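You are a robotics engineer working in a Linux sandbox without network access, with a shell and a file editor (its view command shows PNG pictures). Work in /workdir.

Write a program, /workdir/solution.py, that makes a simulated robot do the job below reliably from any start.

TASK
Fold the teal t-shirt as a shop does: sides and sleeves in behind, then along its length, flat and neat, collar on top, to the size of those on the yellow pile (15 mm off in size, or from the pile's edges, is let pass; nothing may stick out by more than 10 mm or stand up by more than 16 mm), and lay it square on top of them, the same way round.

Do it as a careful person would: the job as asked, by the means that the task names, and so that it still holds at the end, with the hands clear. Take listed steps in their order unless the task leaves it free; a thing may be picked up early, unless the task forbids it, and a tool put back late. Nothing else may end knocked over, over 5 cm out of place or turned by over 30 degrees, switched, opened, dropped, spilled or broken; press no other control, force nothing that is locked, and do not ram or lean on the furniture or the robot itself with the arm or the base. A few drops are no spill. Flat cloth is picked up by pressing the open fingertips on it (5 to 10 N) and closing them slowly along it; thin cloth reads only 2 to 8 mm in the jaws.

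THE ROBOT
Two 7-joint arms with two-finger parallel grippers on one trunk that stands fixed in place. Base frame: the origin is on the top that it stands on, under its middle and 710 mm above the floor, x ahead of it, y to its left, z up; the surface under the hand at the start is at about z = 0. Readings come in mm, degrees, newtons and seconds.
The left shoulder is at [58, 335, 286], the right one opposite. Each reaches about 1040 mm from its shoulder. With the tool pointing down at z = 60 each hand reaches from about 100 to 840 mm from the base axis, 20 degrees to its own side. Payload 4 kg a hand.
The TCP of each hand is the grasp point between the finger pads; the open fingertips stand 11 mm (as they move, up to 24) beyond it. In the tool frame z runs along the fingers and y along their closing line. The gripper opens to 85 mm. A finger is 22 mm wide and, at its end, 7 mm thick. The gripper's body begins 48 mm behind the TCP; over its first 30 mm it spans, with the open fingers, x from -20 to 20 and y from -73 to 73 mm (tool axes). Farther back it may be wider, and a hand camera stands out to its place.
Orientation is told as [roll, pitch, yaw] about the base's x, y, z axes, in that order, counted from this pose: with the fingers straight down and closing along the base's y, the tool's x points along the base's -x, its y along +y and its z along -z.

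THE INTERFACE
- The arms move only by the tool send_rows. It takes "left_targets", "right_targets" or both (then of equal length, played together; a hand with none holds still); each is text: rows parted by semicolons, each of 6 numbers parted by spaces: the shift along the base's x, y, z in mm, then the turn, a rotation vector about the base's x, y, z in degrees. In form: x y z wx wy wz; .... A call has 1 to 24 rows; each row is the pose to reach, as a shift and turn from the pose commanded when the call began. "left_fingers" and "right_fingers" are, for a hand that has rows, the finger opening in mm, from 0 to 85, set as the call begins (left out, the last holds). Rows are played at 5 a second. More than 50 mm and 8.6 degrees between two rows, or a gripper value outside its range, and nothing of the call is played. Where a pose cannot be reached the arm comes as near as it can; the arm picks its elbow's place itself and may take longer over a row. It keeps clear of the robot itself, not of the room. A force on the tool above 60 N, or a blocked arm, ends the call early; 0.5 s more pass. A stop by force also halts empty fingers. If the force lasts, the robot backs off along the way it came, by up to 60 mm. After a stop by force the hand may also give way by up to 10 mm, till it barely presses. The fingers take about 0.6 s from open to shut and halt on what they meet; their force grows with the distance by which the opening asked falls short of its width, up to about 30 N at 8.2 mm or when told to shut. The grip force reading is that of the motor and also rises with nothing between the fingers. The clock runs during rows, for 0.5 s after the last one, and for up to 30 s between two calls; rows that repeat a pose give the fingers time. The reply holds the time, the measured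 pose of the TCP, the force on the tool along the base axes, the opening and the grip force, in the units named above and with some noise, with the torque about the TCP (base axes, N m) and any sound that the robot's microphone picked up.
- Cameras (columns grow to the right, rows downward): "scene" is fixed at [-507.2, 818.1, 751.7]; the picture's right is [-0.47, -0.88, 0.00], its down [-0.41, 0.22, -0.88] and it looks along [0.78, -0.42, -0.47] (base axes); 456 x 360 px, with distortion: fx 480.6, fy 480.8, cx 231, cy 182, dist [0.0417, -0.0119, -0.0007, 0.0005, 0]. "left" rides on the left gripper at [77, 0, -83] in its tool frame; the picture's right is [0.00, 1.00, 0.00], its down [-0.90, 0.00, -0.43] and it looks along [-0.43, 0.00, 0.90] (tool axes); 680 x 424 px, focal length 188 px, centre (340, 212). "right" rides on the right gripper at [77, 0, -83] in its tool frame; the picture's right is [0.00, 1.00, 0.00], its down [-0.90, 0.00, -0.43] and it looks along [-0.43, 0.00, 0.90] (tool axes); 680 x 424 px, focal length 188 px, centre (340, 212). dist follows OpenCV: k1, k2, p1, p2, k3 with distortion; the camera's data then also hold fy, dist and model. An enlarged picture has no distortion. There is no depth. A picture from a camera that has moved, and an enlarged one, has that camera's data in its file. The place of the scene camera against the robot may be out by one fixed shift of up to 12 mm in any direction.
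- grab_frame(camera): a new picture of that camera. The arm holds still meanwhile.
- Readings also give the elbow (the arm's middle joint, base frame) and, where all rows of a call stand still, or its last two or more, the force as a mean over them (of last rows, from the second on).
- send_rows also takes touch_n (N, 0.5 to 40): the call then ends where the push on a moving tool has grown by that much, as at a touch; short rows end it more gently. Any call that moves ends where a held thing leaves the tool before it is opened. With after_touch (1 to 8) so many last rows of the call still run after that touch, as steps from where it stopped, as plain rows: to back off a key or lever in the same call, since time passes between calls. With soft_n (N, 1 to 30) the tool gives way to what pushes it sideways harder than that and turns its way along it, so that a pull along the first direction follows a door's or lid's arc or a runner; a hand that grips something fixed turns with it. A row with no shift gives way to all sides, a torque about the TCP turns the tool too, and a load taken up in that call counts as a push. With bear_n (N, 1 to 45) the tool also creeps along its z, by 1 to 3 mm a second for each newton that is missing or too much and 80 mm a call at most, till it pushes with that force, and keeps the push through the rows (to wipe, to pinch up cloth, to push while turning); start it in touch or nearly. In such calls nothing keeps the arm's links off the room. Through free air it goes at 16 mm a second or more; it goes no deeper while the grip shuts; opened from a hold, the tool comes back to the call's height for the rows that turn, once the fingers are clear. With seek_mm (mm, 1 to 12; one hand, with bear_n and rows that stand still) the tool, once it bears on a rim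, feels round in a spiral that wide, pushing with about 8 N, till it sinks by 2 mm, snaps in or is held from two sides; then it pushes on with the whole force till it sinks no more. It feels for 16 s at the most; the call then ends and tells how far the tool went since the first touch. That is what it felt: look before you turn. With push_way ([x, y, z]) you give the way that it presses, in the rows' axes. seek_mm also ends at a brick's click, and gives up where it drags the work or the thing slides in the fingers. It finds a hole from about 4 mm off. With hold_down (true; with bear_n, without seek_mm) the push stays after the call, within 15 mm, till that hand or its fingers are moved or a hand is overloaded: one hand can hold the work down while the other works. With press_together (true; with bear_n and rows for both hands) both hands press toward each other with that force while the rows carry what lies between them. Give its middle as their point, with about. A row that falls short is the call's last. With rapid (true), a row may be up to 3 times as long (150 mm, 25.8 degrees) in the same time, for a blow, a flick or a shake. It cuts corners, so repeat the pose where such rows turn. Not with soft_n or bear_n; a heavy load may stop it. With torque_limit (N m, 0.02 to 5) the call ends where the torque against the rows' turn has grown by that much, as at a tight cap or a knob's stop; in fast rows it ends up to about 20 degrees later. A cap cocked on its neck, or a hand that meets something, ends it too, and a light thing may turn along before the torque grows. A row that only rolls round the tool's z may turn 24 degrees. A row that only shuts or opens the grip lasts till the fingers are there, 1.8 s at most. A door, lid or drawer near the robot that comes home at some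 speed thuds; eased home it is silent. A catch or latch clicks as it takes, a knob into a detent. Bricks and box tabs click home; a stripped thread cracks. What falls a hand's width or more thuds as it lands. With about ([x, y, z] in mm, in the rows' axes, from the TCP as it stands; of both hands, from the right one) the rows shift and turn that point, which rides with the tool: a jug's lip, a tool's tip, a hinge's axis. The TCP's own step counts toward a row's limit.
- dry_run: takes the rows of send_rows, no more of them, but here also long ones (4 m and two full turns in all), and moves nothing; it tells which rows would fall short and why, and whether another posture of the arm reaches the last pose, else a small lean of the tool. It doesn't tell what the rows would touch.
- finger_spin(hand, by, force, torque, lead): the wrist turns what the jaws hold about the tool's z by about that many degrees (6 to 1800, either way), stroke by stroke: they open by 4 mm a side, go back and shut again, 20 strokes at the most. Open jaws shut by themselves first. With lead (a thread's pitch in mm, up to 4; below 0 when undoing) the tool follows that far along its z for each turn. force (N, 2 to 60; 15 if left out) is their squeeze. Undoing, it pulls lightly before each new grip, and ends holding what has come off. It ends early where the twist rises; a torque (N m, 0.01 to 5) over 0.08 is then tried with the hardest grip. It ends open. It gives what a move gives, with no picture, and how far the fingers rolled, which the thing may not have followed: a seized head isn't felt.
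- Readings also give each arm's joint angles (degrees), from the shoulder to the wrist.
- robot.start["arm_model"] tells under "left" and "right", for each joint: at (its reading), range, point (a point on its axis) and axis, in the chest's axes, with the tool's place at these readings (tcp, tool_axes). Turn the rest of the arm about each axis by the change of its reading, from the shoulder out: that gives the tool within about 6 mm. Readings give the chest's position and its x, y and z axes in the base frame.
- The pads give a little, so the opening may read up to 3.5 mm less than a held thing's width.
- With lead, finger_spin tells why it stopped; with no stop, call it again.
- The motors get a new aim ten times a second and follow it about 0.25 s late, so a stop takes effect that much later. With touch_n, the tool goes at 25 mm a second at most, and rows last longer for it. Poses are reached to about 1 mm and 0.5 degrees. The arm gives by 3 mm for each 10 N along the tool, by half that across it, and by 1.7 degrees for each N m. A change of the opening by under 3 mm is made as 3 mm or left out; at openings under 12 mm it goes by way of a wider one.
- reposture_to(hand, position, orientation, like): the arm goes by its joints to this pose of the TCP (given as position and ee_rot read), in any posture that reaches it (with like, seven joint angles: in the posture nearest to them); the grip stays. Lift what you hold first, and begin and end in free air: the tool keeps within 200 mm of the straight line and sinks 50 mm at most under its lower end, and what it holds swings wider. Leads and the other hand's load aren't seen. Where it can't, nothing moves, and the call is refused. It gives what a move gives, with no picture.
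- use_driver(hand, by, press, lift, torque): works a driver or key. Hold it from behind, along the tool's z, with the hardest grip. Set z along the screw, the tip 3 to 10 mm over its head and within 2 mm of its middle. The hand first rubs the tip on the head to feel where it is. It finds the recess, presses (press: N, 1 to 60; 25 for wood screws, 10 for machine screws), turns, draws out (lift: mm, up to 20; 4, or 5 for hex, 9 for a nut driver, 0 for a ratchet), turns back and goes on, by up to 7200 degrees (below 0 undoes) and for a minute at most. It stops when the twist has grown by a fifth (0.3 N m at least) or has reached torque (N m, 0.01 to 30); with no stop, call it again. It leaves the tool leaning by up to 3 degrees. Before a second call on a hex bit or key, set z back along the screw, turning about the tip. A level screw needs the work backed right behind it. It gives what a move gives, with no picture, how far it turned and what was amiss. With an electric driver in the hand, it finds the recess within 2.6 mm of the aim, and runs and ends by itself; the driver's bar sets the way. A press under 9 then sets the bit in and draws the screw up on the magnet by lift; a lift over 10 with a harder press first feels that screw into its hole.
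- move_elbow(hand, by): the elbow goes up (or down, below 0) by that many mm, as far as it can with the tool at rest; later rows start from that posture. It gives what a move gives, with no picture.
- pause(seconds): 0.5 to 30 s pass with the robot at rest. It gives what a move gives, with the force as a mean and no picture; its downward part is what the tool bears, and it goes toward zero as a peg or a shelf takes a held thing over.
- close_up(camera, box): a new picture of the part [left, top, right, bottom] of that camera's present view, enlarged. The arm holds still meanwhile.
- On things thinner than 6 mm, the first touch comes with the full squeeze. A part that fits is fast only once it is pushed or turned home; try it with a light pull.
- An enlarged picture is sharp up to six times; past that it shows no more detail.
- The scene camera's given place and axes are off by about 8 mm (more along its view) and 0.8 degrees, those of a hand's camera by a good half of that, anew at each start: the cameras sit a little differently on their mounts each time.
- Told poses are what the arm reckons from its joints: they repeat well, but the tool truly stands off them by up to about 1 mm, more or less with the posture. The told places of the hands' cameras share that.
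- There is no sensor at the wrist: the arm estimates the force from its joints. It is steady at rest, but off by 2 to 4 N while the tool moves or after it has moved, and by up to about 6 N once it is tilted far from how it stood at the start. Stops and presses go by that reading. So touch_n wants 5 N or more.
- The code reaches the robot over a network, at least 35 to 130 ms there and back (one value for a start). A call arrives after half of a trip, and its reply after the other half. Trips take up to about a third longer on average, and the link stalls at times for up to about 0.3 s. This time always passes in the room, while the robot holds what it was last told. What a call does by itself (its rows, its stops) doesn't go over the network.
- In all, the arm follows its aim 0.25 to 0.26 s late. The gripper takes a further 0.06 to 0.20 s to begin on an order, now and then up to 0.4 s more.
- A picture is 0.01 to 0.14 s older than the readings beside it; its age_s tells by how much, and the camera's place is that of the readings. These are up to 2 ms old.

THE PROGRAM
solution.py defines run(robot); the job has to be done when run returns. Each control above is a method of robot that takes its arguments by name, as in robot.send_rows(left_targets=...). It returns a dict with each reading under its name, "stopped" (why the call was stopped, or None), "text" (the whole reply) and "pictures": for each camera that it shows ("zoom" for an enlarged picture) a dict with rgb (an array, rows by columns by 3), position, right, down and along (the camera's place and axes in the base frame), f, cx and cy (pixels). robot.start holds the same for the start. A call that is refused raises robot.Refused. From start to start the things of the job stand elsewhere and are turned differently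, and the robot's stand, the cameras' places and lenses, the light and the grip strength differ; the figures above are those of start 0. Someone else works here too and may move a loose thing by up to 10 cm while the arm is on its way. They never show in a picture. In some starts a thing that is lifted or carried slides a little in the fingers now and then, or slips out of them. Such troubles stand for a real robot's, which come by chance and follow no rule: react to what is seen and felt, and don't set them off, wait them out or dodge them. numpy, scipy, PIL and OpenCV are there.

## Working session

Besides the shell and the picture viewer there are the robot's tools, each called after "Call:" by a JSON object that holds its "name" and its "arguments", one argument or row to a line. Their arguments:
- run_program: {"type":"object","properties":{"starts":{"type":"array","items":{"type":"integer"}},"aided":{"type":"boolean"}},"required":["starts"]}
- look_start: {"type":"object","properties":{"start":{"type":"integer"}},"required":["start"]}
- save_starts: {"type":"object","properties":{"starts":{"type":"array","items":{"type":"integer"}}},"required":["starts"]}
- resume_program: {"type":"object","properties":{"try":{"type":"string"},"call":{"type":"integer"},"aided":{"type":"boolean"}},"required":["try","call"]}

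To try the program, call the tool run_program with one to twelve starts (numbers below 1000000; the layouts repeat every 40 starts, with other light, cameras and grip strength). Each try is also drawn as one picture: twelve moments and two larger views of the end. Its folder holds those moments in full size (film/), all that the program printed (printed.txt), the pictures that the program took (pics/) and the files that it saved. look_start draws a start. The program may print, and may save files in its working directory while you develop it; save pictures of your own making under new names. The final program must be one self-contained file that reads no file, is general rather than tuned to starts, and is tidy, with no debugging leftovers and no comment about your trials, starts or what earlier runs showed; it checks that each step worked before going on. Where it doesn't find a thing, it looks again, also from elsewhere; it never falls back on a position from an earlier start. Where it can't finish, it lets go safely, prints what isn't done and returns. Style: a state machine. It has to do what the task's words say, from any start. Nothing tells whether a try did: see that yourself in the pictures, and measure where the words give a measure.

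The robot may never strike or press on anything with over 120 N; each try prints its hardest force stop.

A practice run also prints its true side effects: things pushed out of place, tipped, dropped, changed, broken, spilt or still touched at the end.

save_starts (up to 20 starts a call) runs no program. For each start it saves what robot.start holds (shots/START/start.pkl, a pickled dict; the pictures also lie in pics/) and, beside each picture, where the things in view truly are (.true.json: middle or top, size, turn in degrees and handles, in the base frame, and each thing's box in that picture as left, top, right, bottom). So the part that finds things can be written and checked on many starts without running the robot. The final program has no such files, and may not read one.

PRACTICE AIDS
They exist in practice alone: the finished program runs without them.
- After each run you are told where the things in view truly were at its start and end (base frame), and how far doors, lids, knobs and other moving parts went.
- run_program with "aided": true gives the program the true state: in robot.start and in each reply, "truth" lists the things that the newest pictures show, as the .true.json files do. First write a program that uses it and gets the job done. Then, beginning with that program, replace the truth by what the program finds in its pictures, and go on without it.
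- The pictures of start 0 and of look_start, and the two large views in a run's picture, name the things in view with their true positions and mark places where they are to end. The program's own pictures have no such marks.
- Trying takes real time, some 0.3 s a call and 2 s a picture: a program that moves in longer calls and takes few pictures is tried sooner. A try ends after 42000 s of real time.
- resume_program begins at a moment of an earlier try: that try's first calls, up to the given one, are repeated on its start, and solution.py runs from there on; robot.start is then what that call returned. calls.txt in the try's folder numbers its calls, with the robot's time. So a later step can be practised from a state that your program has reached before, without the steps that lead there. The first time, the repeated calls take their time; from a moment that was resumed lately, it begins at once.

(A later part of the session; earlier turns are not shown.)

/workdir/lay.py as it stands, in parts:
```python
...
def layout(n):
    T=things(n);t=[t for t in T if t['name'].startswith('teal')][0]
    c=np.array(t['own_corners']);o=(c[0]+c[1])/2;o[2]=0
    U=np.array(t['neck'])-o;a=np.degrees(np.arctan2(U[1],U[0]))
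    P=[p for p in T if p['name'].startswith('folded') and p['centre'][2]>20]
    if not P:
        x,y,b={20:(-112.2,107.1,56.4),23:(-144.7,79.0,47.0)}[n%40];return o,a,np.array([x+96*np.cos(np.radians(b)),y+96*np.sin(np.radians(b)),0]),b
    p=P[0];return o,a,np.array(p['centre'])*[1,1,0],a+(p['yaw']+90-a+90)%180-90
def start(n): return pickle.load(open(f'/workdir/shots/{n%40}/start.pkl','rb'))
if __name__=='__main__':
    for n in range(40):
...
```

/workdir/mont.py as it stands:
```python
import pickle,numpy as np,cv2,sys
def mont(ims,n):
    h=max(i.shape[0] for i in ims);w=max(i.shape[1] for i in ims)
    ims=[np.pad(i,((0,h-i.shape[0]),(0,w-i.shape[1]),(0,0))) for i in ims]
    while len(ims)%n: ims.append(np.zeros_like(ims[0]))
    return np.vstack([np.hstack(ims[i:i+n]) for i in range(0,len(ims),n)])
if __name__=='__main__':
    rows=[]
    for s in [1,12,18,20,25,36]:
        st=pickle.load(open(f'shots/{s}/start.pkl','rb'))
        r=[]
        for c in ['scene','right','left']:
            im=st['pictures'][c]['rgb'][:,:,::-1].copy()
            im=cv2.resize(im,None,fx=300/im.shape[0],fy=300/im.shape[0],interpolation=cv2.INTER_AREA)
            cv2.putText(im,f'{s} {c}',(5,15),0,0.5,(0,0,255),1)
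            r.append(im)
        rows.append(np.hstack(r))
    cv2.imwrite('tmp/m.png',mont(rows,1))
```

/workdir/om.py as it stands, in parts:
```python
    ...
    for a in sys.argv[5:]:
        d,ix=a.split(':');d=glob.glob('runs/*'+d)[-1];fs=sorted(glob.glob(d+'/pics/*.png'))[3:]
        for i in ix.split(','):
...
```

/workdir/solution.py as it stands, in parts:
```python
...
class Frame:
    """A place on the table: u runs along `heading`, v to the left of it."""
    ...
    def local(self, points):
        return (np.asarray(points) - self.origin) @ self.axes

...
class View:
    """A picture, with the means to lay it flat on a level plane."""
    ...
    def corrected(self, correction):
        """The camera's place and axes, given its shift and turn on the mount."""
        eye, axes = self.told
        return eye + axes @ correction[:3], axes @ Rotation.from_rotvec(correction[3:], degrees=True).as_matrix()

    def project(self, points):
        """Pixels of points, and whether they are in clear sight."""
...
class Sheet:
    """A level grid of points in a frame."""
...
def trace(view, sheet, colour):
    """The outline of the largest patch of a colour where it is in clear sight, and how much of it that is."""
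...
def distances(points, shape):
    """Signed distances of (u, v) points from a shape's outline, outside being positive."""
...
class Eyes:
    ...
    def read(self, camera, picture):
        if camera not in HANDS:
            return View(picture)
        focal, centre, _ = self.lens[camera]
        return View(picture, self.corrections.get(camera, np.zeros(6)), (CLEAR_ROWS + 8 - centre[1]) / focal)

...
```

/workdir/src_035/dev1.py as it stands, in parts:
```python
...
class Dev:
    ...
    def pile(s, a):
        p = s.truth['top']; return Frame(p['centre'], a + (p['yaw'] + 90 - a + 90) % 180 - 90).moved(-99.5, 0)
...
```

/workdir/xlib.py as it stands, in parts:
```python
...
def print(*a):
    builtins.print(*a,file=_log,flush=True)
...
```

View /workdir/runs/036_start2027/film.png

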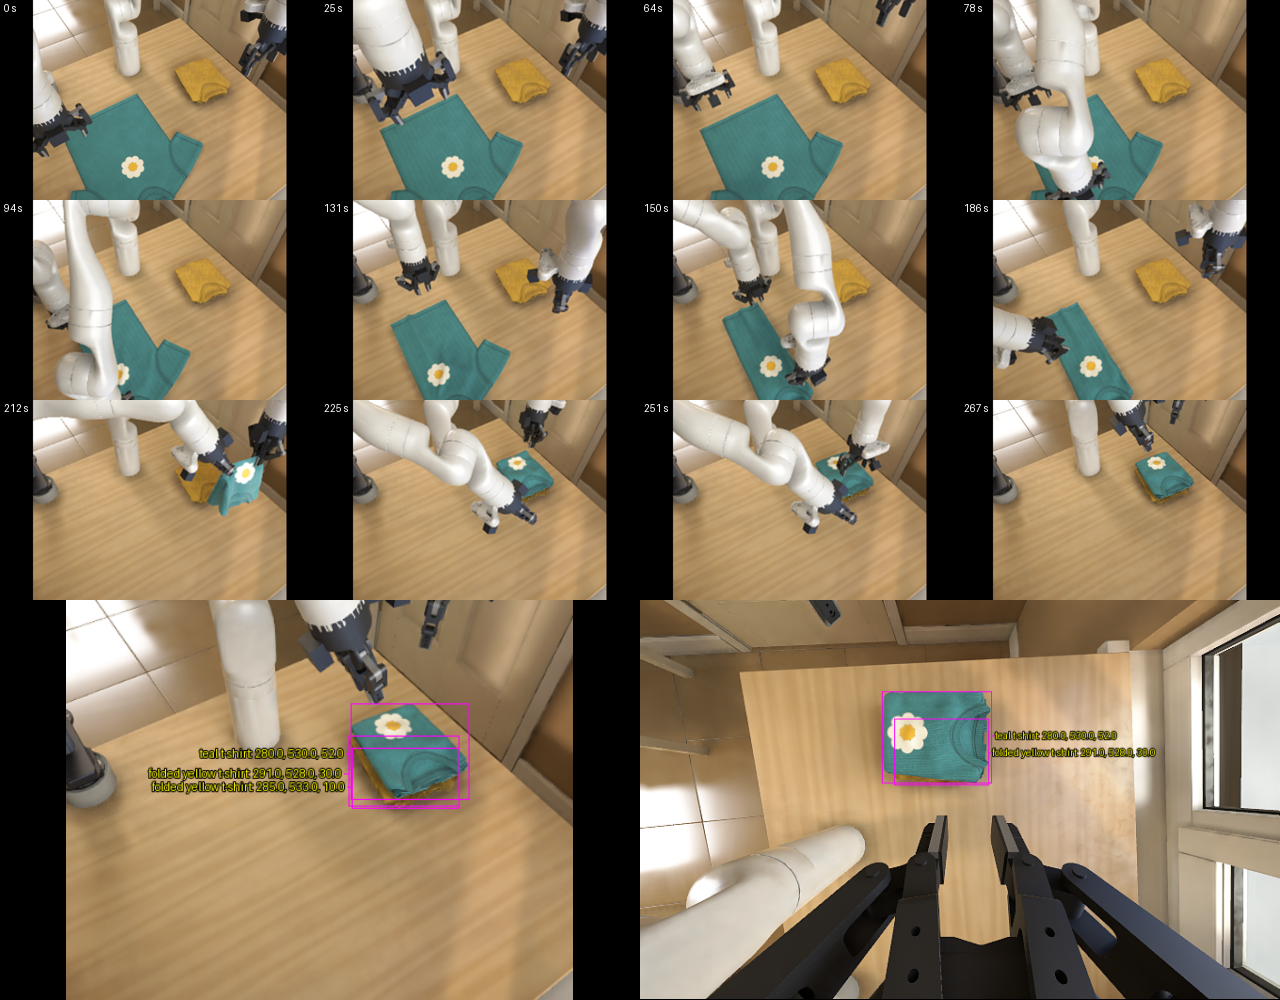

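```bash
cd /workdir; sed -n 303,640p solution.py
```

```text
            numbers = self.random.multivariate_normal(search["mean"], search["spread"], count)
            numbers = np.clip(np.vstack([search["best"], search["mean"], numbers]), -self.BOUND, self.BOUND)
            trouble, _ = self.roll_out(stroke, search["style"], numbers, room)
            cost = trouble + numbers ** 2 @ self.PRICE
            order = np.argsort(cost)[:count // 6]
            steps = numbers[order] - search["mean"]
            search.update(best=numbers[order[0]], cost=cost[order[0]], mean=numbers[order].mean(0),
                          spread=0.6 * search["spread"] + 0.4 * steps.T @ steps / len(order) + 0.1 * np.eye(14))

    def plan(self, stroke, room):
        if stroke.span:
            styles = [{"left": (end, left), "right": (-end, right)}
                      for end in (1, -1) for left in (0, 1) for right in (0, 1)]
        else:
            styles = [{hand: (0, flip)} for hand in HANDS for flip in (0, 1)]
        searches = [dict(style=style, best=np.zeros(14), mean=np.zeros(14), spread=np.diag(self.SPREAD ** 2))
                    for style in styles]
        for keep, rounds in ((8, 2), (4, 4), (2, 8), (1, 16)):
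            searches = searches[:keep]
            for search in searches:
                self.improve(stroke, room, search, rounds)
            searches.sort(key=lambda search: search["cost"])
            if searches[0]["cost"] < 0.05:
                break
        return Plan(self, stroke, searches[0]["style"], searches[0]["best"], room)


# ---------------------------------------------------------------- moving the robot

ROWS_PER_CALL = 14
ARM_GIVE = 0.55  # mm for each newton along the tool
EMPTY_JAWS = 1.2
# Ways to lift an arm clear: its swing, the upper arm's rise and the elbow's bend, in degrees.
LIFTS = [(0, 14, 0), (0, 26, 18), (22, 16, 10), (-22, 16, 10), (45, 22, 18), (-45, 22, 18)]


class Rig:
    """The robot's controls, in absolute poses."""

    def __init__(self, robot):
        self.robot, self.reading, self.random = robot, robot.start, np.random.default_rng(2)
        self.chains = {hand: Chain(robot.start, hand) for hand in HANDS}
        self.aim = {hand: self.pose(hand) for hand in HANDS}
        self.holding = set()

    def pose(self, hand):
        turned = Rotation.from_euler("xyz", self.reading[hand + "_ee_rot"], degrees=True)
        return np.array(self.reading[hand + "_position"], float), turned.as_matrix() @ TOOL_DOWN

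    def joints(self, hand):
        return np.array(self.reading[hand + "_joint angles"], float)

    def opening(self, hand):
        return self.reading[hand + "_opening"]

    def row(self, hand, position, axes):
        twist = Rotation.from_matrix(axes @ self.aim[hand][1].T).as_rotvec(degrees=True)
        return " ".join(f"{value:.2f}" for value in np.r_[position - self.aim[hand][0], twist])

    def send(self, paths, fingers=None, **options):
        """One call of rows; `paths` holds a list of poses for each hand that moves."""
        for hand, path in paths.items():
            options[hand + "_targets"] = "; ".join(self.row(hand, *pose) for pose in path)
            if fingers is not None:
                options[hand + "_fingers"] = float(fingers)
        try:
            self.reading = self.robot.send_rows(**options)
            fault = self.reading["stopped"]
        except self.robot.Refused as refusal:
            self.reading, fault = self.robot.pause(seconds=0.5), str(refusal)
        for hand, path in paths.items():
            (position, axes), (goal, turned) = self.pose(hand), path[-1]
            if "bear_n" in options:
                goal = np.r_[goal[:2], position[2] - ARM_GIVE * options["bear_n"]]
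            elif not fault and np.linalg.norm(position - goal) > 15:
                fault = f"the {hand} hand fell short"
            elif np.linalg.norm(self.reading[hand + "_ft_force"]) < 4:
                goal = position
            self.aim[hand] = (position, axes) if fault else (goal, turned)
        for hand in [hand for hand in self.holding if self.opening(hand) < EMPTY_JAWS]:
            self.holding.remove(hand)
            fault = f"the cloth slipped from the {hand} hand"
        if fault:
            raise Setback(fault)

    def play(self, paths, fingers=None, step=45.0, **options):
        """Move through the poses, in rows of at most `step` mm."""
        rows = {hand: [self.aim[hand]] for hand in paths}
        for goals in zip(*paths.values()):
            legs = {}
            for hand, (position, axes) in zip(paths, goals):
                here, turned = rows[hand][-1]
                legs[hand] = here, turned, position - here, Rotation.from_matrix(axes @ turned.T).as_rotvec()
            count = int(1 + max(max(np.linalg.norm(shift) / step, np.degrees(np.linalg.norm(twist)) / 8)
                                for _, _, shift, twist in legs.values()))
            for hand, (here, turned, shift, twist) in legs.items():
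                rows[hand] += [(here + share * shift, Rotation.from_rotvec(share * twist).as_matrix() @ turned)
                               for share in np.arange(1, count + 1) / count]
        total = len(next(iter(rows.values())))
        for chunk in np.array_split(np.arange(1, total), -(-(total - 1) // ROWS_PER_CALL)):
            self.send({hand: [path[i] for i in chunk] for hand, path in rows.items()}, fingers, **options)

    def shift(self, hands, by, fingers=None, **options):
        self.play({hand: [(self.aim[hand][0] + by, self.aim[hand][1])] for hand in hands}, fingers, **options)

    def set_fingers(self, hands, opening):
        self.holding -= set(hands)
        self.send({hand: [self.aim[hand]] for hand in hands}, opening)

    def press(self, hands, force):
        self.send({hand: [(self.aim[hand][0] - depth * UP, self.aim[hand][1]) for depth in (1.5, 3, 3)]
                   for hand in hands}, bear_n=force, push_way=[0, 0, -1])

    def pinch(self, hands, force):
        """Press the open fingertips on the cloth and close them along it."""
        self.press(hands, force)
        try:
            self.send({hand: [self.aim[hand]] for hand in hands}, 0, bear_n=force, push_way=[0, 0, -1])
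        except Setback:
            self.set_fingers(hands, 0)
        self.holding |= {hand for hand in hands if self.opening(hand) > EMPTY_JAWS}

    def draw_back(self, hands):
        """Draw open fingers out of the cloth along their own length."""
        self.play({hand: [(self.aim[hand][0] - 22 * self.aim[hand][1][:, 2] + 10 * UP, self.aim[hand][1])]
                   for hand in hands})

    def postures_near(self, hand, joints, room, count):
        """`joints` and random postures like it, with their limbs and how badly each is placed."""
        swing, rise, fold, twist = self.random.uniform([-130, -10, -15, -60], [130, 50, 60, 60], (count, 4)).T
        change = np.column_stack([swing, -rise, 0 * rise, fold, 0 * rise, rise - fold, twist])
        postures = joints + np.vstack([np.zeros(7), change])
        limbs, tcp = self.chains[hand].limbs(postures)
        trouble = 2 * arm_trouble(self.chains[hand], postures, limbs, room) + short_of(tcp[:, 2], 150)
        return postures, limbs, trouble

    def aside(self, hand, way, room, sight=None):
        """Joints for the other arm that keep it clear of a hand's limbs on their `way`, and out of its sight."""
        other = other_hand(hand)
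        postures, limbs, cost = self.postures_near(other, self.joints(other), room, 500)
        cost += 2 * short_of(gap_between(limbs[:, None], way).min(1), 45)
        cost += 0.01 * np.abs(postures - postures[0]).sum(1)
        if sight is not None:
            cost += 0.5 * short_of(segment_gaps(sight, limbs[:, 1:]) - LIMB_RADII[1:], 25).max((-1, -2))
        return {other: postures[np.argmin(cost)]}

    def stops(self, hand, goal, room, extra):
        """Postures that an arm may pass through on its way to `goal`, with `extra` random ones near each end."""
        here = self.joints(hand)
        stops = [here, goal, (here + goal) / 2]
        for end in (here, goal):
            stops += [end + [swing, -rise, 0, fold, 0, rise - fold, 0] for swing, rise, fold in LIFTS]
            postures, _, trouble = self.postures_near(hand, end, room, 10 * extra)
            stops += list(postures[1:][np.argsort(trouble[1:], kind="stable")[:extra]])
        return np.array(stops)

    def leg_troubles(self, hand, stops, room):
        """Trouble of each joint move between a hand's stops, for each stop of the other arm."""
        chain, nodes, other = self.chains[hand], stops[hand], other_hand(hand)
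        share = np.linspace(0, 1, 13)[:, None]
        joints = nodes[:, None, None] * (1 - share) + nodes[None, :, None] * share
        limbs, tcp = chain.limbs(joints)
        stray = np.linalg.norm(tcp - tcp[:, :, :1] * (1 - share) - tcp[:, :, -1:] * share, axis=-1)
        floor = min(140, tcp[0, 0, 0, 2] - 3, tcp[1, 1, 0, 2] - 3)
        trouble = arm_trouble(chain, joints, limbs, room) + short_of(150, stray) + short_of(tcp[..., 2], floor)
        gaps = np.array([gap_between(limbs, still) for still in self.chains[other].limbs(stops[other])[0]])
        return (trouble + short_of(gaps, ARM_GAP))[..., 1:].max(-1)

    def route_through(self, stops, room):
        """The cheapest order of one-armed moves from each arm's first stop to its second, and its worst trouble."""
        size = len(stops["left"])
        trouble, cost = np.zeros((2,) + (size,) * 4)
        for hand in HANDS:
            legs = self.leg_troubles(hand, stops, room)
            lengths = 10 + np.abs(stops[hand][:, None] - stops[hand]).max(-1) / 20
            for still in range(size):
                place = np.s_[:, still, :, still] if hand == "left" else np.s_[still, :, still, :]
                trouble[place], cost[place] = legs[still], lengths + 4 * legs[still]
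        _, before = csgraph.dijkstra(cost.reshape(size ** 2, -1), indices=0, return_predecessors=True)
        node = tuple(int(np.abs(stops[hand][1] - stops[hand][0]).max() > 0.01) for hand in HANDS)
        moves, worst = [], 0.0
        while node != (0, 0):
            last = divmod(int(before[node[0] * size + node[1]]), size)
            moved = int(node[0] == last[0])
            moves.insert(0, (HANDS[moved], stops[HANDS[moved]][node[moved]]))
            node, worst = last, max(worst, trouble[last + node])
        return moves, worst

    def route(self, goals, room, tries=(0, 4, 4, 4)):
        """Moves that bring empty hands to the joint angles in `goals`, and the worst trouble on the way."""
        routes = []
        for extra in tries:
            stops = {hand: self.stops(hand, goals.get(hand, self.joints(hand)), room, extra) for hand in HANDS}
            routes.append(self.route_through(stops, room))
            if routes[-1][1] < SLIGHT_TROUBLE:
                break
        return min(routes, key=lambda route: route[1])

    def travel(self, moves, trouble):
        if trouble > MOST_TROUBLE:
            raise Setback("the arms find no clear way")
        for hand, joints in moves:
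            position, axes, _, _ = self.chains[hand].forward(joints)
            orientation = Rotation.from_matrix(axes @ TOOL_DOWN).as_euler("xyz", degrees=True)
            try:
                self.reading = self.robot.reposture_to(hand=hand, position=position.tolist(),
                                                       orientation=orientation.tolist(), like=joints.tolist())
            except self.robot.Refused:
                way = self.chains[hand].forward(np.linspace(self.joints(hand), joints, 13)[1:])
                self.play({hand: list(zip(*way[:2]))})
                continue
            self.aim[hand] = self.pose(hand) if self.reading["stopped"] else (position, axes)
            if self.reading["stopped"]:
                raise Setback(self.reading["stopped"])


# ---------------------------------------------------------------- reading pictures

def joined(right, left):
    """A whole outline, counter-clockwise in (u, v), from its two halves."""
    return np.vstack([np.array(right, float) * [1, -1], left[::-1]])


# Half outlines, with u from the hem edge toward the collar.
NECK = [(388, 60), (397, 50), (389, 38), (383.5, 10)]
OPEN_SIDE = [(0, 148.5), (231, 150.5), (217, 187), (296, 236), (335, 179), (352, 146), *NECK]
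FIRST_SIDE, STRIP_SIDE = [(0, 65), (385, 67), *NECK], [(0, 75), (380, 78), *NECK]
PILE_SIDE = [(0, 20), (4, 55), (10, 76), (21, 83), (156, 85), (168, 78), (180, 55), (189, 45), (183, 18)]
SHIRT, STRIP, PILE = (joined(half, half) for half in (OPEN_SIDE, STRIP_SIDE, PILE_SIDE))
HALF_FOLDED = {-1: joined(FIRST_SIDE, OPEN_SIDE), 1: joined(OPEN_SIDE, FIRST_SIDE)}
# The top shirt of the pile: its box in its own frame, its top, and the height of its visible rim.
PILE_LOW, PILE_HIGH = np.array([-3.5, -90.0]), np.array([195.5, 90.0])
PILE_MIDDLE, PILE_TOP, PILE_RIM = 96.0, 41.0, 30.0
PACKET_TOP = PILE_TOP + 13
CLEAR_ROWS = 222  # Below this row a hand camera sees its own fingers.


class View:
    """A picture, with the means to lay it flat on a level plane."""

    def __init__(self, picture, correction=np.zeros(6), clear_slope=np.inf):
        self.told = np.array(picture["position"], float), np.array([picture[n] for n in ("right", "down", "along")]).T
        self.eye, self.axes = self.corrected(correction)
        self.focal = np.array([picture["f"], picture.get("fy", picture["f"])])
        self.centre = np.array([picture["cx"], picture["cy"]])
        self.radial = picture.get("dist", [0, 0])[:2]
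        self.clear_slope = clear_slope
        self.rgb = cv2.GaussianBlur(np.asarray(picture["rgb"], np.float32), (0, 0), 0.7)

    def corrected(self, correction):
        """The camera's place and axes, given its shift and turn on the mount."""
        eye, axes = self.told
        return eye + axes @ correction[:3], axes @ Rotation.from_rotvec(correction[3:], degrees=True).as_matrix()

    def project(self, points):
        """Pixels of points, and whether they are in clear sight."""
        rays = (points - self.eye) @ self.axes
        slope = rays[..., :2] / np.maximum(rays[..., 2:], 1)
        square = np.minimum((slope ** 2).sum(-1, keepdims=True), 1)
        pixels = self.centre + self.focal * slope * (1 + self.radial[0] * square + self.radial[1] * square ** 2)
        steep = self.eye[2] - points[..., 2] > 0.3 * np.linalg.norm(rays, axis=-1)
        inside = ((pixels > 1) & (pixels < np.array(self.rgb.shape[1::-1]) - 2)).all(-1)
        return pixels, inside & steep & (rays[..., 2] > 1) & (slope[..., 1] < self.clear_slope)

    def shades(self, points):
        """How teal and how yellow a grid of points looks, and which of them are in sight."""
        pixels, seen = self.project(points)
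        red, green, blue = np.moveaxis(cv2.remap(self.rgb, pixels.astype(np.float32), None, cv2.INTER_LINEAR), -1, 0)
        light = (red + green + blue) / 3 + 8
        teal, yellow = ((green + blue) / 2 - red) / light, (green - blue) / light
        return {"teal": np.where(np.abs(yellow + 0.04) < 0.21, teal, np.minimum(teal, 0.1)),
                "yellow": np.where(np.abs(red - green - 0.3 * light) < 0.3 * light, yellow, np.minimum(yellow, 0.3)),
                "seen": seen}


class Colour:
    """The shade that marks a cloth: `sure` inside it, `edge` on its outline, `bare` beside it."""

    def __init__(self, name, sure, edge, bare):
        self.name, self.sure, self.edge, self.bare = name, sure, edge, bare


TEAL, YELLOW = Colour("teal", 0.27, 0.11, -0.07), Colour("yellow", 0.5, 0.45, 0.36)


class Sheet:
    """A level grid of points in a frame."""

    def __init__(self, frame, low, high, z, pitch):
        self.frame, self.low, self.z, self.pitch = frame, np.array(low, float), z, pitch
        self.u, self.v = np.meshgrid(*(np.arange(a, b, pitch) for a, b in zip(low, high)), indexing="ij")
        self.points = frame.at(self.u, self.v, z)

    def at(self, rows, columns):
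        return self.frame.at(self.low[0] + self.pitch * rows, self.low[1] + self.pitch * columns, self.z)


def evidence(views, sheet, colour):
    """+1 where any view shows the cloth, below 0 where they show something else, 0 where unknown."""
    cloth, bare = np.zeros((2, *sheet.u.shape), bool)
    for view in views:
        shade = view.shades(sheet.points)
        cloth |= shade["seen"] & (shade[colour.name] > colour.sure)
        bare |= shade["seen"] & (shade[colour.name] < colour.bare)
    cloth = ndimage.binary_fill_holes(ndimage.binary_opening(cloth, iterations=2))
    return np.where(cloth, 1.0, -0.4 * bare).astype(np.float32)


def best_match(votes, sheet, shape, headings=range(-180, 180, 5)):
    """The place of a shape that agrees best with the votes, the share of it seen there, and their overlap."""
    middle = (shape.min(0) + shape.max(0)) / 2
    half = int(np.linalg.norm(shape - middle, axis=1).max() / sheet.pitch) + 7
    size, padded, best = 2 * half + 1, np.pad(votes, half), (-np.inf,)
    for heading in headings:
        corners = np.round((shape - middle) @ turn(UP, heading)[:2, :2].T / sheet.pitch + half).astype(np.int32)
        inside = cv2.fillPoly(np.zeros((size, size), np.uint8), [corners[:, ::-1].copy()], 1)
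        stencil = (1.6 * inside - 0.6 * cv2.dilate(inside, np.ones((11, 11), np.uint8))).astype(np.float32)
        _, score, _, (column, row) = cv2.minMaxLoc(cv2.matchTemplate(padded, stencil, cv2.TM_CCORR))
        if score > best[0]:
            covered = padded[row:row + size, column:column + size][inside > 0]
            frame = Frame(sheet.at(row, column), sheet.frame.heading + heading).moved(*-middle)
            overlap = (covered > 0).sum() / max(1, (votes > 0).sum() + (covered < 0).sum())
            best = score, frame, (covered > 0).mean(), overlap
    return best[1:]


def trace(view, sheet, colour):
    """The outline of the largest patch of a colour where it is in clear sight, and how much of it that is."""
    shade = view.shades(sheet.points)
    cloth = ndimage.binary_opening(shade["seen"] & (shade[colour.name] > colour.edge), iterations=2)
    patches, count = ndimage.label(cloth)
    weights = ndimage.sum(shade[colour.name] > colour.sure, patches, range(count + 1))[1:]
    if not count or weights.max() * sheet.pitch ** 2 < 4000:
        return np.zeros((0, 3)), 0.0
    patch = (patches == 1 + np.argmax(weights)).astype(np.uint8)
    columns, rows = max(cv2.findContours(patch, cv2.RETR_EXTERNAL, cv2.CHAIN_APPROX_NONE)[0], key=len)[::2, 0].T
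    beside = ndimage.binary_dilation((shade["teal"] < TEAL.bare) & (patch == 0), iterations=6)
    clear = (beside & ndimage.binary_erosion(shade["seen"], iterations=3))[rows, columns]
```

```bash
cd /workdir; sed -n 640,952p solution.py
```

```text
    clear = (beside & ndimage.binary_erosion(shade["seen"], iterations=3))[rows, columns]
    return sheet.at(rows[clear], columns[clear]), clear.mean()


def distances(points, shape):
    """Signed distances of (u, v) points from a shape's outline, outside being positive."""
    sides = np.roll(shape, -1, 0) - shape
    offsets = points[:, None, :2] - shape
    offsets = offsets - np.clip((offsets * sides).sum(-1) / (sides ** 2).sum(-1), 0, 1)[..., None] * sides
    nearest = np.linalg.norm(offsets, axis=-1).argmin(1)
    offset, side = offsets[np.arange(len(points)), nearest], sides[nearest]
    return np.linalg.norm(offset, axis=1) * np.sign(offset[:, 0] * side[:, 1] - offset[:, 1] * side[:, 0])


def fit_shape(outline, frame, shape):
    """The frame near `frame` in which a shape lies on an outline, and the share of the outline that fits."""
    if len(outline) < 30:
        return frame, 0.0
    pivot = frame.moved(shape[:, 0].mean(), 0)

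    def place(numbers):
        return pivot.moved(*numbers).moved(-shape[:, 0].mean(), 0)

    numbers = np.zeros(3)
    for loss, scale in (("soft_l1", 8), ("cauchy", 2)):
        numbers = optimize.least_squares(lambda x: distances(place(x).local(outline), shape), numbers,
                                         loss=loss, f_scale=scale, diff_step=1e-3, x_scale=[3, 3, 1]).x
    return place(numbers), np.mean(np.abs(distances(place(numbers).local(outline), shape)) < 7)


def fit_pile(outline, heading):
    """The frame of the pile's top shirt, whichever way round it lies, and the share of the outline that fits."""
    middle = Frame((outline.min(0) + outline.max(0)) / 2, heading)
    fits = [fit_shape(outline, middle.moved(0, 0, by).moved(-PILE_MIDDLE, 0), PILE) for by in range(0, 360, 45)]
    return min(fits, key=lambda fit: np.minimum(np.abs(distances(fit[0].local(outline), PILE)), 12).mean())


def shift_between(first, second, shape):
    """How far a shape's points lie apart in two frames, on average."""
    return np.linalg.norm(first.at(*shape.T) - second.at(*shape.T), axis=1).mean()


def surround(shape, margin):
    """The u and v of eight points that lie `margin` outside a shape."""
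    ways = (turn(UP, np.arange(22.5, 360, 45)) @ X_AXIS)[:, :2]
    return (shape[np.argmax(shape @ ways.T, 0)] + margin * ways).T


def calibrate(sightings, frame):
    """A camera's shift and turn on its mount, and the flat shirt's frame, from (view, outline) pairs."""
    rays = [(outline[::3] - view.eye) @ view.axes for view, outline in sightings]

    def misfit(numbers):
        errors = [numbers[3:] / [3, 3, 3, 0.3, 0.3, 0.3]]
        for (view, outline), own in zip(sightings, rays):
            eye, axes = view.corrected(numbers[3:])
            ways = own @ axes.T
            points = eye + ways * (outline[0, 2] - eye[2]) / ways[:, 2:]
            errors.append(0.4 * np.clip(distances(frame.moved(*numbers[:3]).local(points), SHIRT), -25, 25))
        return np.concatenate(errors)

    numbers = optimize.least_squares(misfit, np.full(9, 0.01), loss="soft_l1").x
    return numbers[3:], frame.moved(*numbers[:3])


def edge_line(points, side, low, high):
    """Offset and slope of one side's edge between u = `low` and `high`, for (u, v) points."""
    middle = (points[:, 1].min() + points[:, 1].max()) / 2
    edge = points[(points[:, 0] > low) & (points[:, 0] < high) & (side * (points[:, 1] - middle) > 0)]
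    if len(edge) < 10:
        raise Setback("an edge of the shirt is out of sight")
    return optimize.least_squares(lambda x: x[0] + x[1] * edge[:, 0] - edge[:, 1], [np.median(edge[:, 1]), 0],
                                  loss="cauchy", f_scale=2, x_scale=[100, 1]).x


# ---------------------------------------------------------------- pointing the hand cameras

class Eyes:
    """Takes pictures with the hand cameras from places where nothing is in the way."""

    def __init__(self, rig):
        self.rig, self.random = rig, np.random.default_rng(1)
        self.mount, self.lens, self.corrections = {}, {}, {}
        for hand in HANDS:
            picture, (position, axes) = rig.robot.start["pictures"][hand], rig.pose(hand)
            self.mount[hand] = ((np.array(picture["position"]) - position) @ axes,
                                axes.T @ np.array([picture[name] for name in ("right", "down", "along")]).T)
            self.lens[hand] = picture["f"], np.array([picture["cx"], picture["cy"]]), picture["rgb"].shape[1]

    def viewpoint(self, hand, points, room, unlike=()):
        """Joints that bring all `points` into the hand's picture, and what that view costs."""
        chain, (offset, camera), (focal, centre, width) = self.rig.chains[hand], self.mount[hand], self.lens[hand]
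        middle = points.mean(0)
        mean, spread = np.array([0, 0, 380, 0, 0, 0, 0.0]), np.array([110, 110, 90, 150, 18, 18, 12.0])
        numbers = self.random.normal(mean, spread, (900, 7))
        for shrink in (0.35, 0.15, 0.06, 0.0):
            axes = tool_axes(*numbers[:, 3:6].T)
            eye = middle + numbers[:, :3]
            joints = chain.posture(eye - axes @ offset, axes, numbers[:, 6])
            limbs, tcp = chain.limbs(joints)
            rays = (points - eye[:, None]) @ axes @ camera
            pixels = centre + focal * rays[..., :2] / np.maximum(rays[..., 2:], 1)
            outside = short_of(pixels, 12).sum(-1) + short_of([width - 12, CLEAR_ROWS], pixels).sum(-1)
            sight = np.stack(np.broadcast_arrays(eye[:, None], points), -2)
            hidden = short_of(segment_gaps(sight, limbs[:, :3]) - LIMB_RADII[:3], 5).max(-1).mean(-1)
            crowded = short_of(self.rig.chains[other_hand(hand)].clearance(limbs), 150)
            alike = sum(1 + np.cos(np.radians(numbers[:, 3] - yaw)) for yaw in unlike)
            cost = (2 * arm_trouble(chain, joints, limbs, room) + np.linalg.norm(tcp + axes @ offset - eye, axis=1)
                    + short_of(tcp[:, 2], 170) + 0.6 * outside.mean(-1) + 0.1 * outside.max(-1) + hidden
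                    + 0.3 * crowded + 4 * alike + 0.02 * numbers[:, 2] + 0.04 * np.hypot(*numbers[:, :2].T)
                    + 0.005 * np.abs(joints - self.rig.joints(hand)).sum(1))
            best = np.argsort(cost)[:6]
            chosen = numbers[best]
            numbers = np.vstack([chosen, self.random.normal(np.repeat(chosen, 50, 0), shrink * spread)])
        return dict(hand=hand, joints=joints[best[0]], cost=cost[best[0]], yaw=chosen[0, 3],
                    limbs=limbs[best[0]], sight=sight[best[0]])

    def face(self, points, room, hands, unlike, favour):
        """Move the better placed camera over `points`; a calibrated one may cost `favour` more."""
        options = []
        for tries in ((0,), (0, 4), (4, 4)):
            views = [self.viewpoint(hand, points, room, unlike) for hand in hands]
            for view in views:
                view["cost"] += favour * (view["hand"] not in self.corrections)
            for view in sorted(views, key=lambda view: view["cost"]):
                goals = self.rig.aside(view["hand"], view["limbs"][None], room, view["sight"])
                moves, trouble = self.rig.route({view["hand"]: view["joints"], **goals}, room, tries)
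                options.append((view["cost"] + 6 * trouble, view, moves, trouble))
                if trouble < SLIGHT_TROUBLE:
                    break
            _, view, moves, trouble = min(options, key=lambda option: option[0])
            if options[-1][-1] < SLIGHT_TROUBLE and view["hand"] in self.corrections or trouble < 1:
                break
        self.rig.travel(moves, trouble)
        return view["hand"], view["yaw"]

    def read(self, camera, picture):
        if camera not in HANDS:
            return View(picture)
        focal, centre, _ = self.lens[camera]
        return View(picture, self.corrections.get(camera, np.zeros(6)), (CLEAR_ROWS + 8 - centre[1]) / focal)

    def take(self, camera):
        return self.read(camera, self.rig.robot.grab_frame(camera=camera)["pictures"][camera])


# ---------------------------------------------------------------- the strokes

HOVER = 125.0
HEM_GRIP, SHOULDER_GRIP = 22.0, 345.0
# Where the side folds are pinched, from the middle line, at the hem and at the shoulder.
# The strip is narrower than the pile, because it spreads again while it hangs from the hands.
FIRST_LINE, SECOND_LINE = np.array([69.5, 71.0]), np.array([77.5, 77.0])
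# The grips' way in the second side fold: (outward shift, height at the shoulder, height at the hem).
# They rise in an arc about the first crease, which so stays on the table.
SECOND_WAY = [(-12, 25, 25), (-12, 80, 80), (-44, 140, 140), (-92, 174, 168), (-140, 168, 146),
              (-120, 132, 100), (-50, 72, 42), (23, 14, 10), (37, 5, 5)]
# The length fold is pinched this far from the hem, through the side flaps, so that they stay shut.
LENGTH_LINE, LENGTH_SPAN = 199.5, 94.0
# The side that is folded first spreads more: the grips are turned, and the laying is shifted, away from it.
SPREAD_TURN, SPREAD_SHIFT = 0.7, 1.5
# The jaws' opening and the push for a pinch, and how thick the cloth lies there.
SIDE_PINCH, LENGTH_PINCH = (30, 7, 5), (70, 10, 9)
# Ways of the grips over the pile, as (distance from its crease edge, height), each with its price.
# The best begins well beyond the collar edge: both halves are drawn up over it and come to lie taut.
LAYING_END = [(152, 98), (97, 59), (46, 23), (32, 14)]
LAYING_WAYS = [([(249, 196), (245, 157), (204, 128), *LAYING_END], 0.0),
               ([(230, 196), (228, 160), (200, 131), *LAYING_END], 2.5),
               ([(217, 196), (217, 162), (196, 133), *LAYING_END], 6.0),
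               ([(205, 196), (205, 166), (190, 138), *LAYING_END], 16.0)]
# Where the open fingertips pat the folded shirt flat, their opening and their push.
PATS, PAT_OPENING, PAT_FORCE = [(22, 19), (22, -19), (72, -19), (72, 19), (122, 19), (122, -19)], 78, 10


def first_way(drag):
    """The grips' way in the first side fold, which draws the shirt along by about `drag`."""
    return [(-12, 25, 25), (min(-12, drag - 140), 155, 155), (drag - 212, 196, 192), (drag - 198, 162, 158),
            (drag - 105, 52, 48), (drag - 12, 8, 8), (drag, 5, 5)]


def side_stroke(shirt, side, line, way):
    """Pinch the shirt along a line on one side of its middle and lay that side under."""
    taper = bearing((SHOULDER_GRIP - HEM_GRIP, side * (line[1] - line[0])))
    crease = shirt.moved((HEM_GRIP + SHOULDER_GRIP) / 2, side * line.mean(), 90 + 90 * side + taper)
    top = int(np.argmax([point[1] for point in way]))
    stages = np.interp(range(len(way)), [-1, top, top + 1, len(way) - 1], [0, 1, 2, 3])
    keys = [(crease, HOVER, 0, 0), (crease, 0, 0, 0)]
    keys += [(crease.moved(0, -out), (shoulder + hem) / 2, side * (hem - shoulder), stage)
             for (out, shoulder, hem), stage in zip(way, stages)]
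    return Stroke(SHOULDER_GRIP - HEM_GRIP, [*keys, (keys[-1][0], HOVER, 0, 3)])


def length_stroke(strip, first_side, pile, way):
    """Pinch the strip across its middle, carry it over the pile and lay its hem half under."""
    crease = strip.moved(LENGTH_LINE, 0, first_side * SPREAD_TURN - 90)
    heights = [height for _, height in way]
    stages = np.interp(heights, [heights[-1], heights[0]], [3, 2])
    laying = [(pile.moved(u, -first_side * SPREAD_SHIFT, -90), PILE_TOP + height, 0, stage)
              for (u, height), stage in zip(way, stages)]
    keys = [(crease, HOVER, 0, 0), (crease, 0, 0, 0), (crease.moved(0, 8), 28, 0, 0.1),
            (crease.moved(0, 25), laying[0][1], 0, 1), *laying, (laying[-1][0], PILE_TOP + 90, 0, 3)]
    return Stroke(LENGTH_SPAN, keys, swing=4, relief=0.3)


def pat_stroke(pile):
    """Come down on each spot of the folded shirt and rise again."""
    keys = [(pile.moved(*spot), PILE_TOP + z, 0, 0) for spot in PATS for z in (48, 14, 48)]
    above = [(key[0], PILE_TOP + HOVER, 0, 0) for key in (keys[0], keys[-1])]
    return Stroke(0, [above[0], *keys, above[1]], reach=OPEN_REACH)


def push_stroke(pile, direction, distance):
    """Push the pile at its foot with both open fingertips, along one of its axes."""
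    depth = (PILE_HIGH - PILE_LOW)[direction // 90 % 2] / 2
    contact = pile.moved(PILE_MIDDLE, 0, direction).moved(-depth - FINGER_WIDTH / 2, 0)
    keys = [(-28, HOVER), (-28, 5), (distance, 5), (distance - 25, 8), (distance - 30, HOVER)]
    return Stroke(0, [(contact.moved(u, 0), z, 0, 0) for u, z in keys], pitch=-20, reach=OPEN_REACH)


def pushed(pile, direction, distance):
    return pile.moved(*(turn(UP, direction) @ X_AXIS * distance)[:2])


def is_free(pile, strip, room):
    """Whether the pile would stand clear of the shirt, the post and the arms' feet, inside the work's room."""
    box = joined(*[[(PILE_LOW[0], PILE_HIGH[1]), PILE_HIGH]] * 2)
    feet = np.array([POST[0, 0], *room.feet])
    corners = pile.box(PILE_LOW, PILE_HIGH)
    return (distances(pile.local(feet), box).min() > 70 and distances(strip.local(corners), STRIP).min() > 25
            and distances(pile.local(strip.at(*STRIP.T)), box).min() > 25 and room.depth(corners).min() > 50)


# ---------------------------------------------------------------- the job

TABLE = Frame((0, 0), 0), (-450, -750), (1000, 1000)
# Spots of the table to look at for a thing that the first pictures do not show.
SURVEY = [(400, 0), (330, 420), (330, -420), (120, 600), (120, -600), (-60, 170), (-60, -170), (650, 250),
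          (650, -250)]
MOST_SETBACKS = 8
EASY_COST, SLIDE_PRICE = 8.0, 3.0
EDGE_TOLERANCE, HOME_TOLERANCE = 15.0, 30.0


class Job:
    """The state machine: each state is a method that returns the next one."""

    def __init__(self, robot):
        self.rig = Rig(robot)
        self.eyes, self.planner = Eyes(self.rig), Planner(self.rig.chains)
        self.views = [self.eyes.read(*item) for item in robot.start["pictures"].items()]
        self.known = {"hands": ([self.rig.pose(hand)[0] for hand in HANDS], 110),
                      "elbows": ([np.array(robot.start[hand + "_elbow"]) for hand in HANDS], 62)}
        self.shirt = self.pile = self.pile_home = self.plan = self.slide = self.doubted = None
        self.lookers, self.side, self.folds = HANDS, 1, 0
        self.may_slide, self.laid = True, False
        self.after_setback, self.outcome = self.find_shirt, "Not done: the teal shirt is not folded."

    def run(self):
        state, setbacks = self.find_shirt, 0
        while state:
            try:
                state = state()
            except Setback as setback:
                print(f"{state.__name__}: {setback}")
                setbacks += 1
                self.let_go_safely()
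                if setbacks < MOST_SETBACKS:
                    state = self.after_setback
                else:
                    state = self.return_pile if setbacks < MOST_SETBACKS + 2 else None
        if self.pile_home:
            print("Not done: the yellow pile is not back in its place.")
        print(self.outcome)

    @property
    def room(self):
        return Room(self.rig.chains, self.known.values())

    @property
    def forms(self):
        """The shirt's outline after no, one and two side folds."""
        return [SHIRT, HALF_FOLDED[self.side], STRIP]

    # ---- finding things

    def look(self, points, hands=HANDS, unlike=(), favour=40):
        hand, yaw = self.eyes.face(points, self.room, hands, unlike, favour)
        self.views.append(self.eyes.take(hand))
        return self.views[-1], hand, yaw

    def search(self, colour, shape, z):
        """Find a shape in the pictures so far, or else in new ones from elsewhere."""
        sheet, spots = Sheet(*TABLE, z, 6), list(SURVEY)
        while True:
            frame, share, _ = best_match(evidence(self.views, sheet, colour), sheet, shape)
            if share > 0.6:
                return frame
            if not spots:
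                self.views = []
                raise Setback(f"the {colour.name} cloth is not in sight")
            if share > 0.15:
                spots.sort(key=lambda spot: np.linalg.norm(frame.origin[:2] - spot))
            self.look(Frame(spots.pop(0), 0).box((-130, -130), (130, 130), z), favour=8)

    def find_shirt(self):
        self.shirt = self.search(TEAL, SHIRT, 3)
        self.known["shirt"] = self.shirt.at(*SHIRT.T), 120
        return self.measure_shirt

    def measure_shirt(self):
        """Two looks from opposite sides give the flat shirt's place and the camera's seat on its mount."""
        sightings, hands, yaws = [], self.lookers, []
        for _ in range(2):
```

```bash
cd /workdir; cat > fin.py <<'EOF'
# fin.py run-glob...   independent end measurement for clean runs: calibrate the hand camera on the TRUE flat shirt, then rectify the last picture in the TRUE pile frame
import sys,glob,json,cv2,numpy as np,os
from scipy import optimize
import solution as S
from mont import mont
import lay
def load(f):
    p=json.load(open(f[:-4]+'.json'));p['rgb']=cv2.imread(f)[:,:,::-1];return p
def measure(d,piles={}):
    n=int(d.split('start')[-1]);o,a,pc,b=lay.layout(n);shirt=S.Frame(o,a)
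    if n in piles: pc=np.array([*piles[n][:2],0]); b=piles[n][2] if len(piles[n])>2 else b
    fs=sorted(f for f in glob.glob(d+'/pics/*.png') if 'scene' not in f);hand='left' if 'left' in fs[-1] else 'right'
    sl=(S.CLEAR_ROWS+8-212)/188
    sight=[]
    for f in fs:
        if hand not in f or os.path.basename(f).startswith('000'): continue
        v=S.View(load(f),clear_slope=sl);out,seen=S.trace(v,S.Sheet(shirt,(-130,-370),(530,370),3,1.5),S.TEAL)
        if len(out)>200 and seen>0.8 and np.mean(np.abs(S.distances(shirt.local(out),S.SHIRT))<14)>0.85: sight.append((v,out))
    rays=[(out[::3]-v.eye)@v.axes for v,out in sight]
    def mis(x):
        e=[x/[3,3,3,.3,.3,.3]]
        for (v,out),own in zip(sight,rays):
            eye,ax=v.corrected(x);w=own@ax.T;P=eye+w*(3-eye[2])/w[:,2:]
            e.append(.4*S.distances(shirt.local(P),S.SHIRT))
        return np.concatenate(e)
    corr=optimize.least_squares(mis,np.full(6,.01),loss='soft_l1').x
    v=S.View(load(fs[-1]),corr,sl);pile=S.Frame(pc,b)
    sh=S.Sheet(pile,(-140,-135),(140,135),54,0.7);px,_=v.project(sh.points)
    im=cv2.remap(np.ascontiguousarray(load(fs[-1])['rgb'][:,:,::-1]),px.astype('f4'),None,cv2.INTER_CUBIC)[::-1,::-1].copy()
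    cv2.rectangle(im,(int(45/.7),int(40.5/.7)),(int(225/.7),int(239.5/.7)),(0,0,255),1)
    out,seen=S.trace(v,S.Sheet(pile,(-250,-250),(250,250),54,1),S.TEAL);P=pile.local(out)[:,:2]
    lo=np.array([-99.5,-90])-P.min(0);hi=P.max(0)-[99.5,90]
    w=[np.ptp(P[np.abs(P[:,0]-u)<4,1]) for u in (-70,-30,10,50,75)]
    print(n,'views',len(sight),'crease %+.0f collar %+.0f right %+.0f left %+.0f | dlen %+.0f dwid %+.0f'%(lo[0],hi[0],lo[1],hi[1],lo[0]+hi[0],lo[1]+hi[1]),'widths',np.round(w),'|',open(d+'/printed.txt').read().strip()[-32:])
    cv2.putText(im,str(n),(5,15),0,.5,(0,0,255),1);return im
if __name__=='__main__':
    ims=[measure(d) for g in sys.argv[1:] for d in sorted(glob.glob('runs/'+g))]
    cv2.imwrite('tmp/m.png',mont(ims,4))
EOF
python fin.py '036*'
```

```text
2001 views 2 crease -0 collar +7 right +6 left -2 | dlen +6 dwid +4 widths [157. 165. 175. 182. 175.] | ile, within 7 mm of its outline.
2002 views 2 crease -2 collar +12 right +5 left -10 | dlen +9 dwid -5 widths [148. 154. 162. 171. 174.] | le, within 13 mm of its outline.
2005 views 2 crease -2 collar +4 right +1 left -1 | dlen +1 dwid +0 widths [154. 162. 171. 180. 175.] | ile, within 4 mm of its outline.
2008 views 2 crease +5 collar +5 right +6 left -9 | dlen +9 dwid -3 widths [154. 161. 169. 173. 174.] | ile, within 8 mm of its outline.
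2009 views 2 crease +2 collar +1 right +12 left +1 | dlen +3 dwid +13 widths [155. 164. 178. 191. 186.] | le, within 13 mm of its outline.
2010 views 2 crease +4 collar +3 right -1 left -9 | dlen +6 dwid -10 widths [152. 156. 164. 170. 168.] | le, within 10 mm of its outline.
2016 views 2 crease +3 collar -1 right +10 left -14 | dlen +1 dwid -4 widths [151. 161. 168. 175. 164.] | ile, within 4 mm of its outline.
2017 views 2 crease +5 collar -2 right +8 left -10 | dlen +3 dwid -2 widths [147. 155. 168. 175. 175.] | ile, within 5 mm of its outline.
2018 views 2 crease -2 collar +2 right +0 left +0 | dlen +0 dwid +0 widths [152. 162. 173. 180. 179.] | ile, within 3 mm of its outline.
2021 views 2 crease +4 collar +0 right -6 left -7 | dlen +4 dwid -13 widths [156. 159. 163. 166. 164.] | le, within 13 mm of its outline.
2025 views 2 crease +1 collar -0 right +2 left -3 | dlen +0 dwid -1 widths [151. 160. 170. 173. 174.] | ile, within 3 mm of its outline.
2027 views 2 crease +6 collar -8 right -10 left -5 | dlen -3 dwid -15 widths [146. 154. 161. 164. 162.] | le, within 15 mm of its outline.
```

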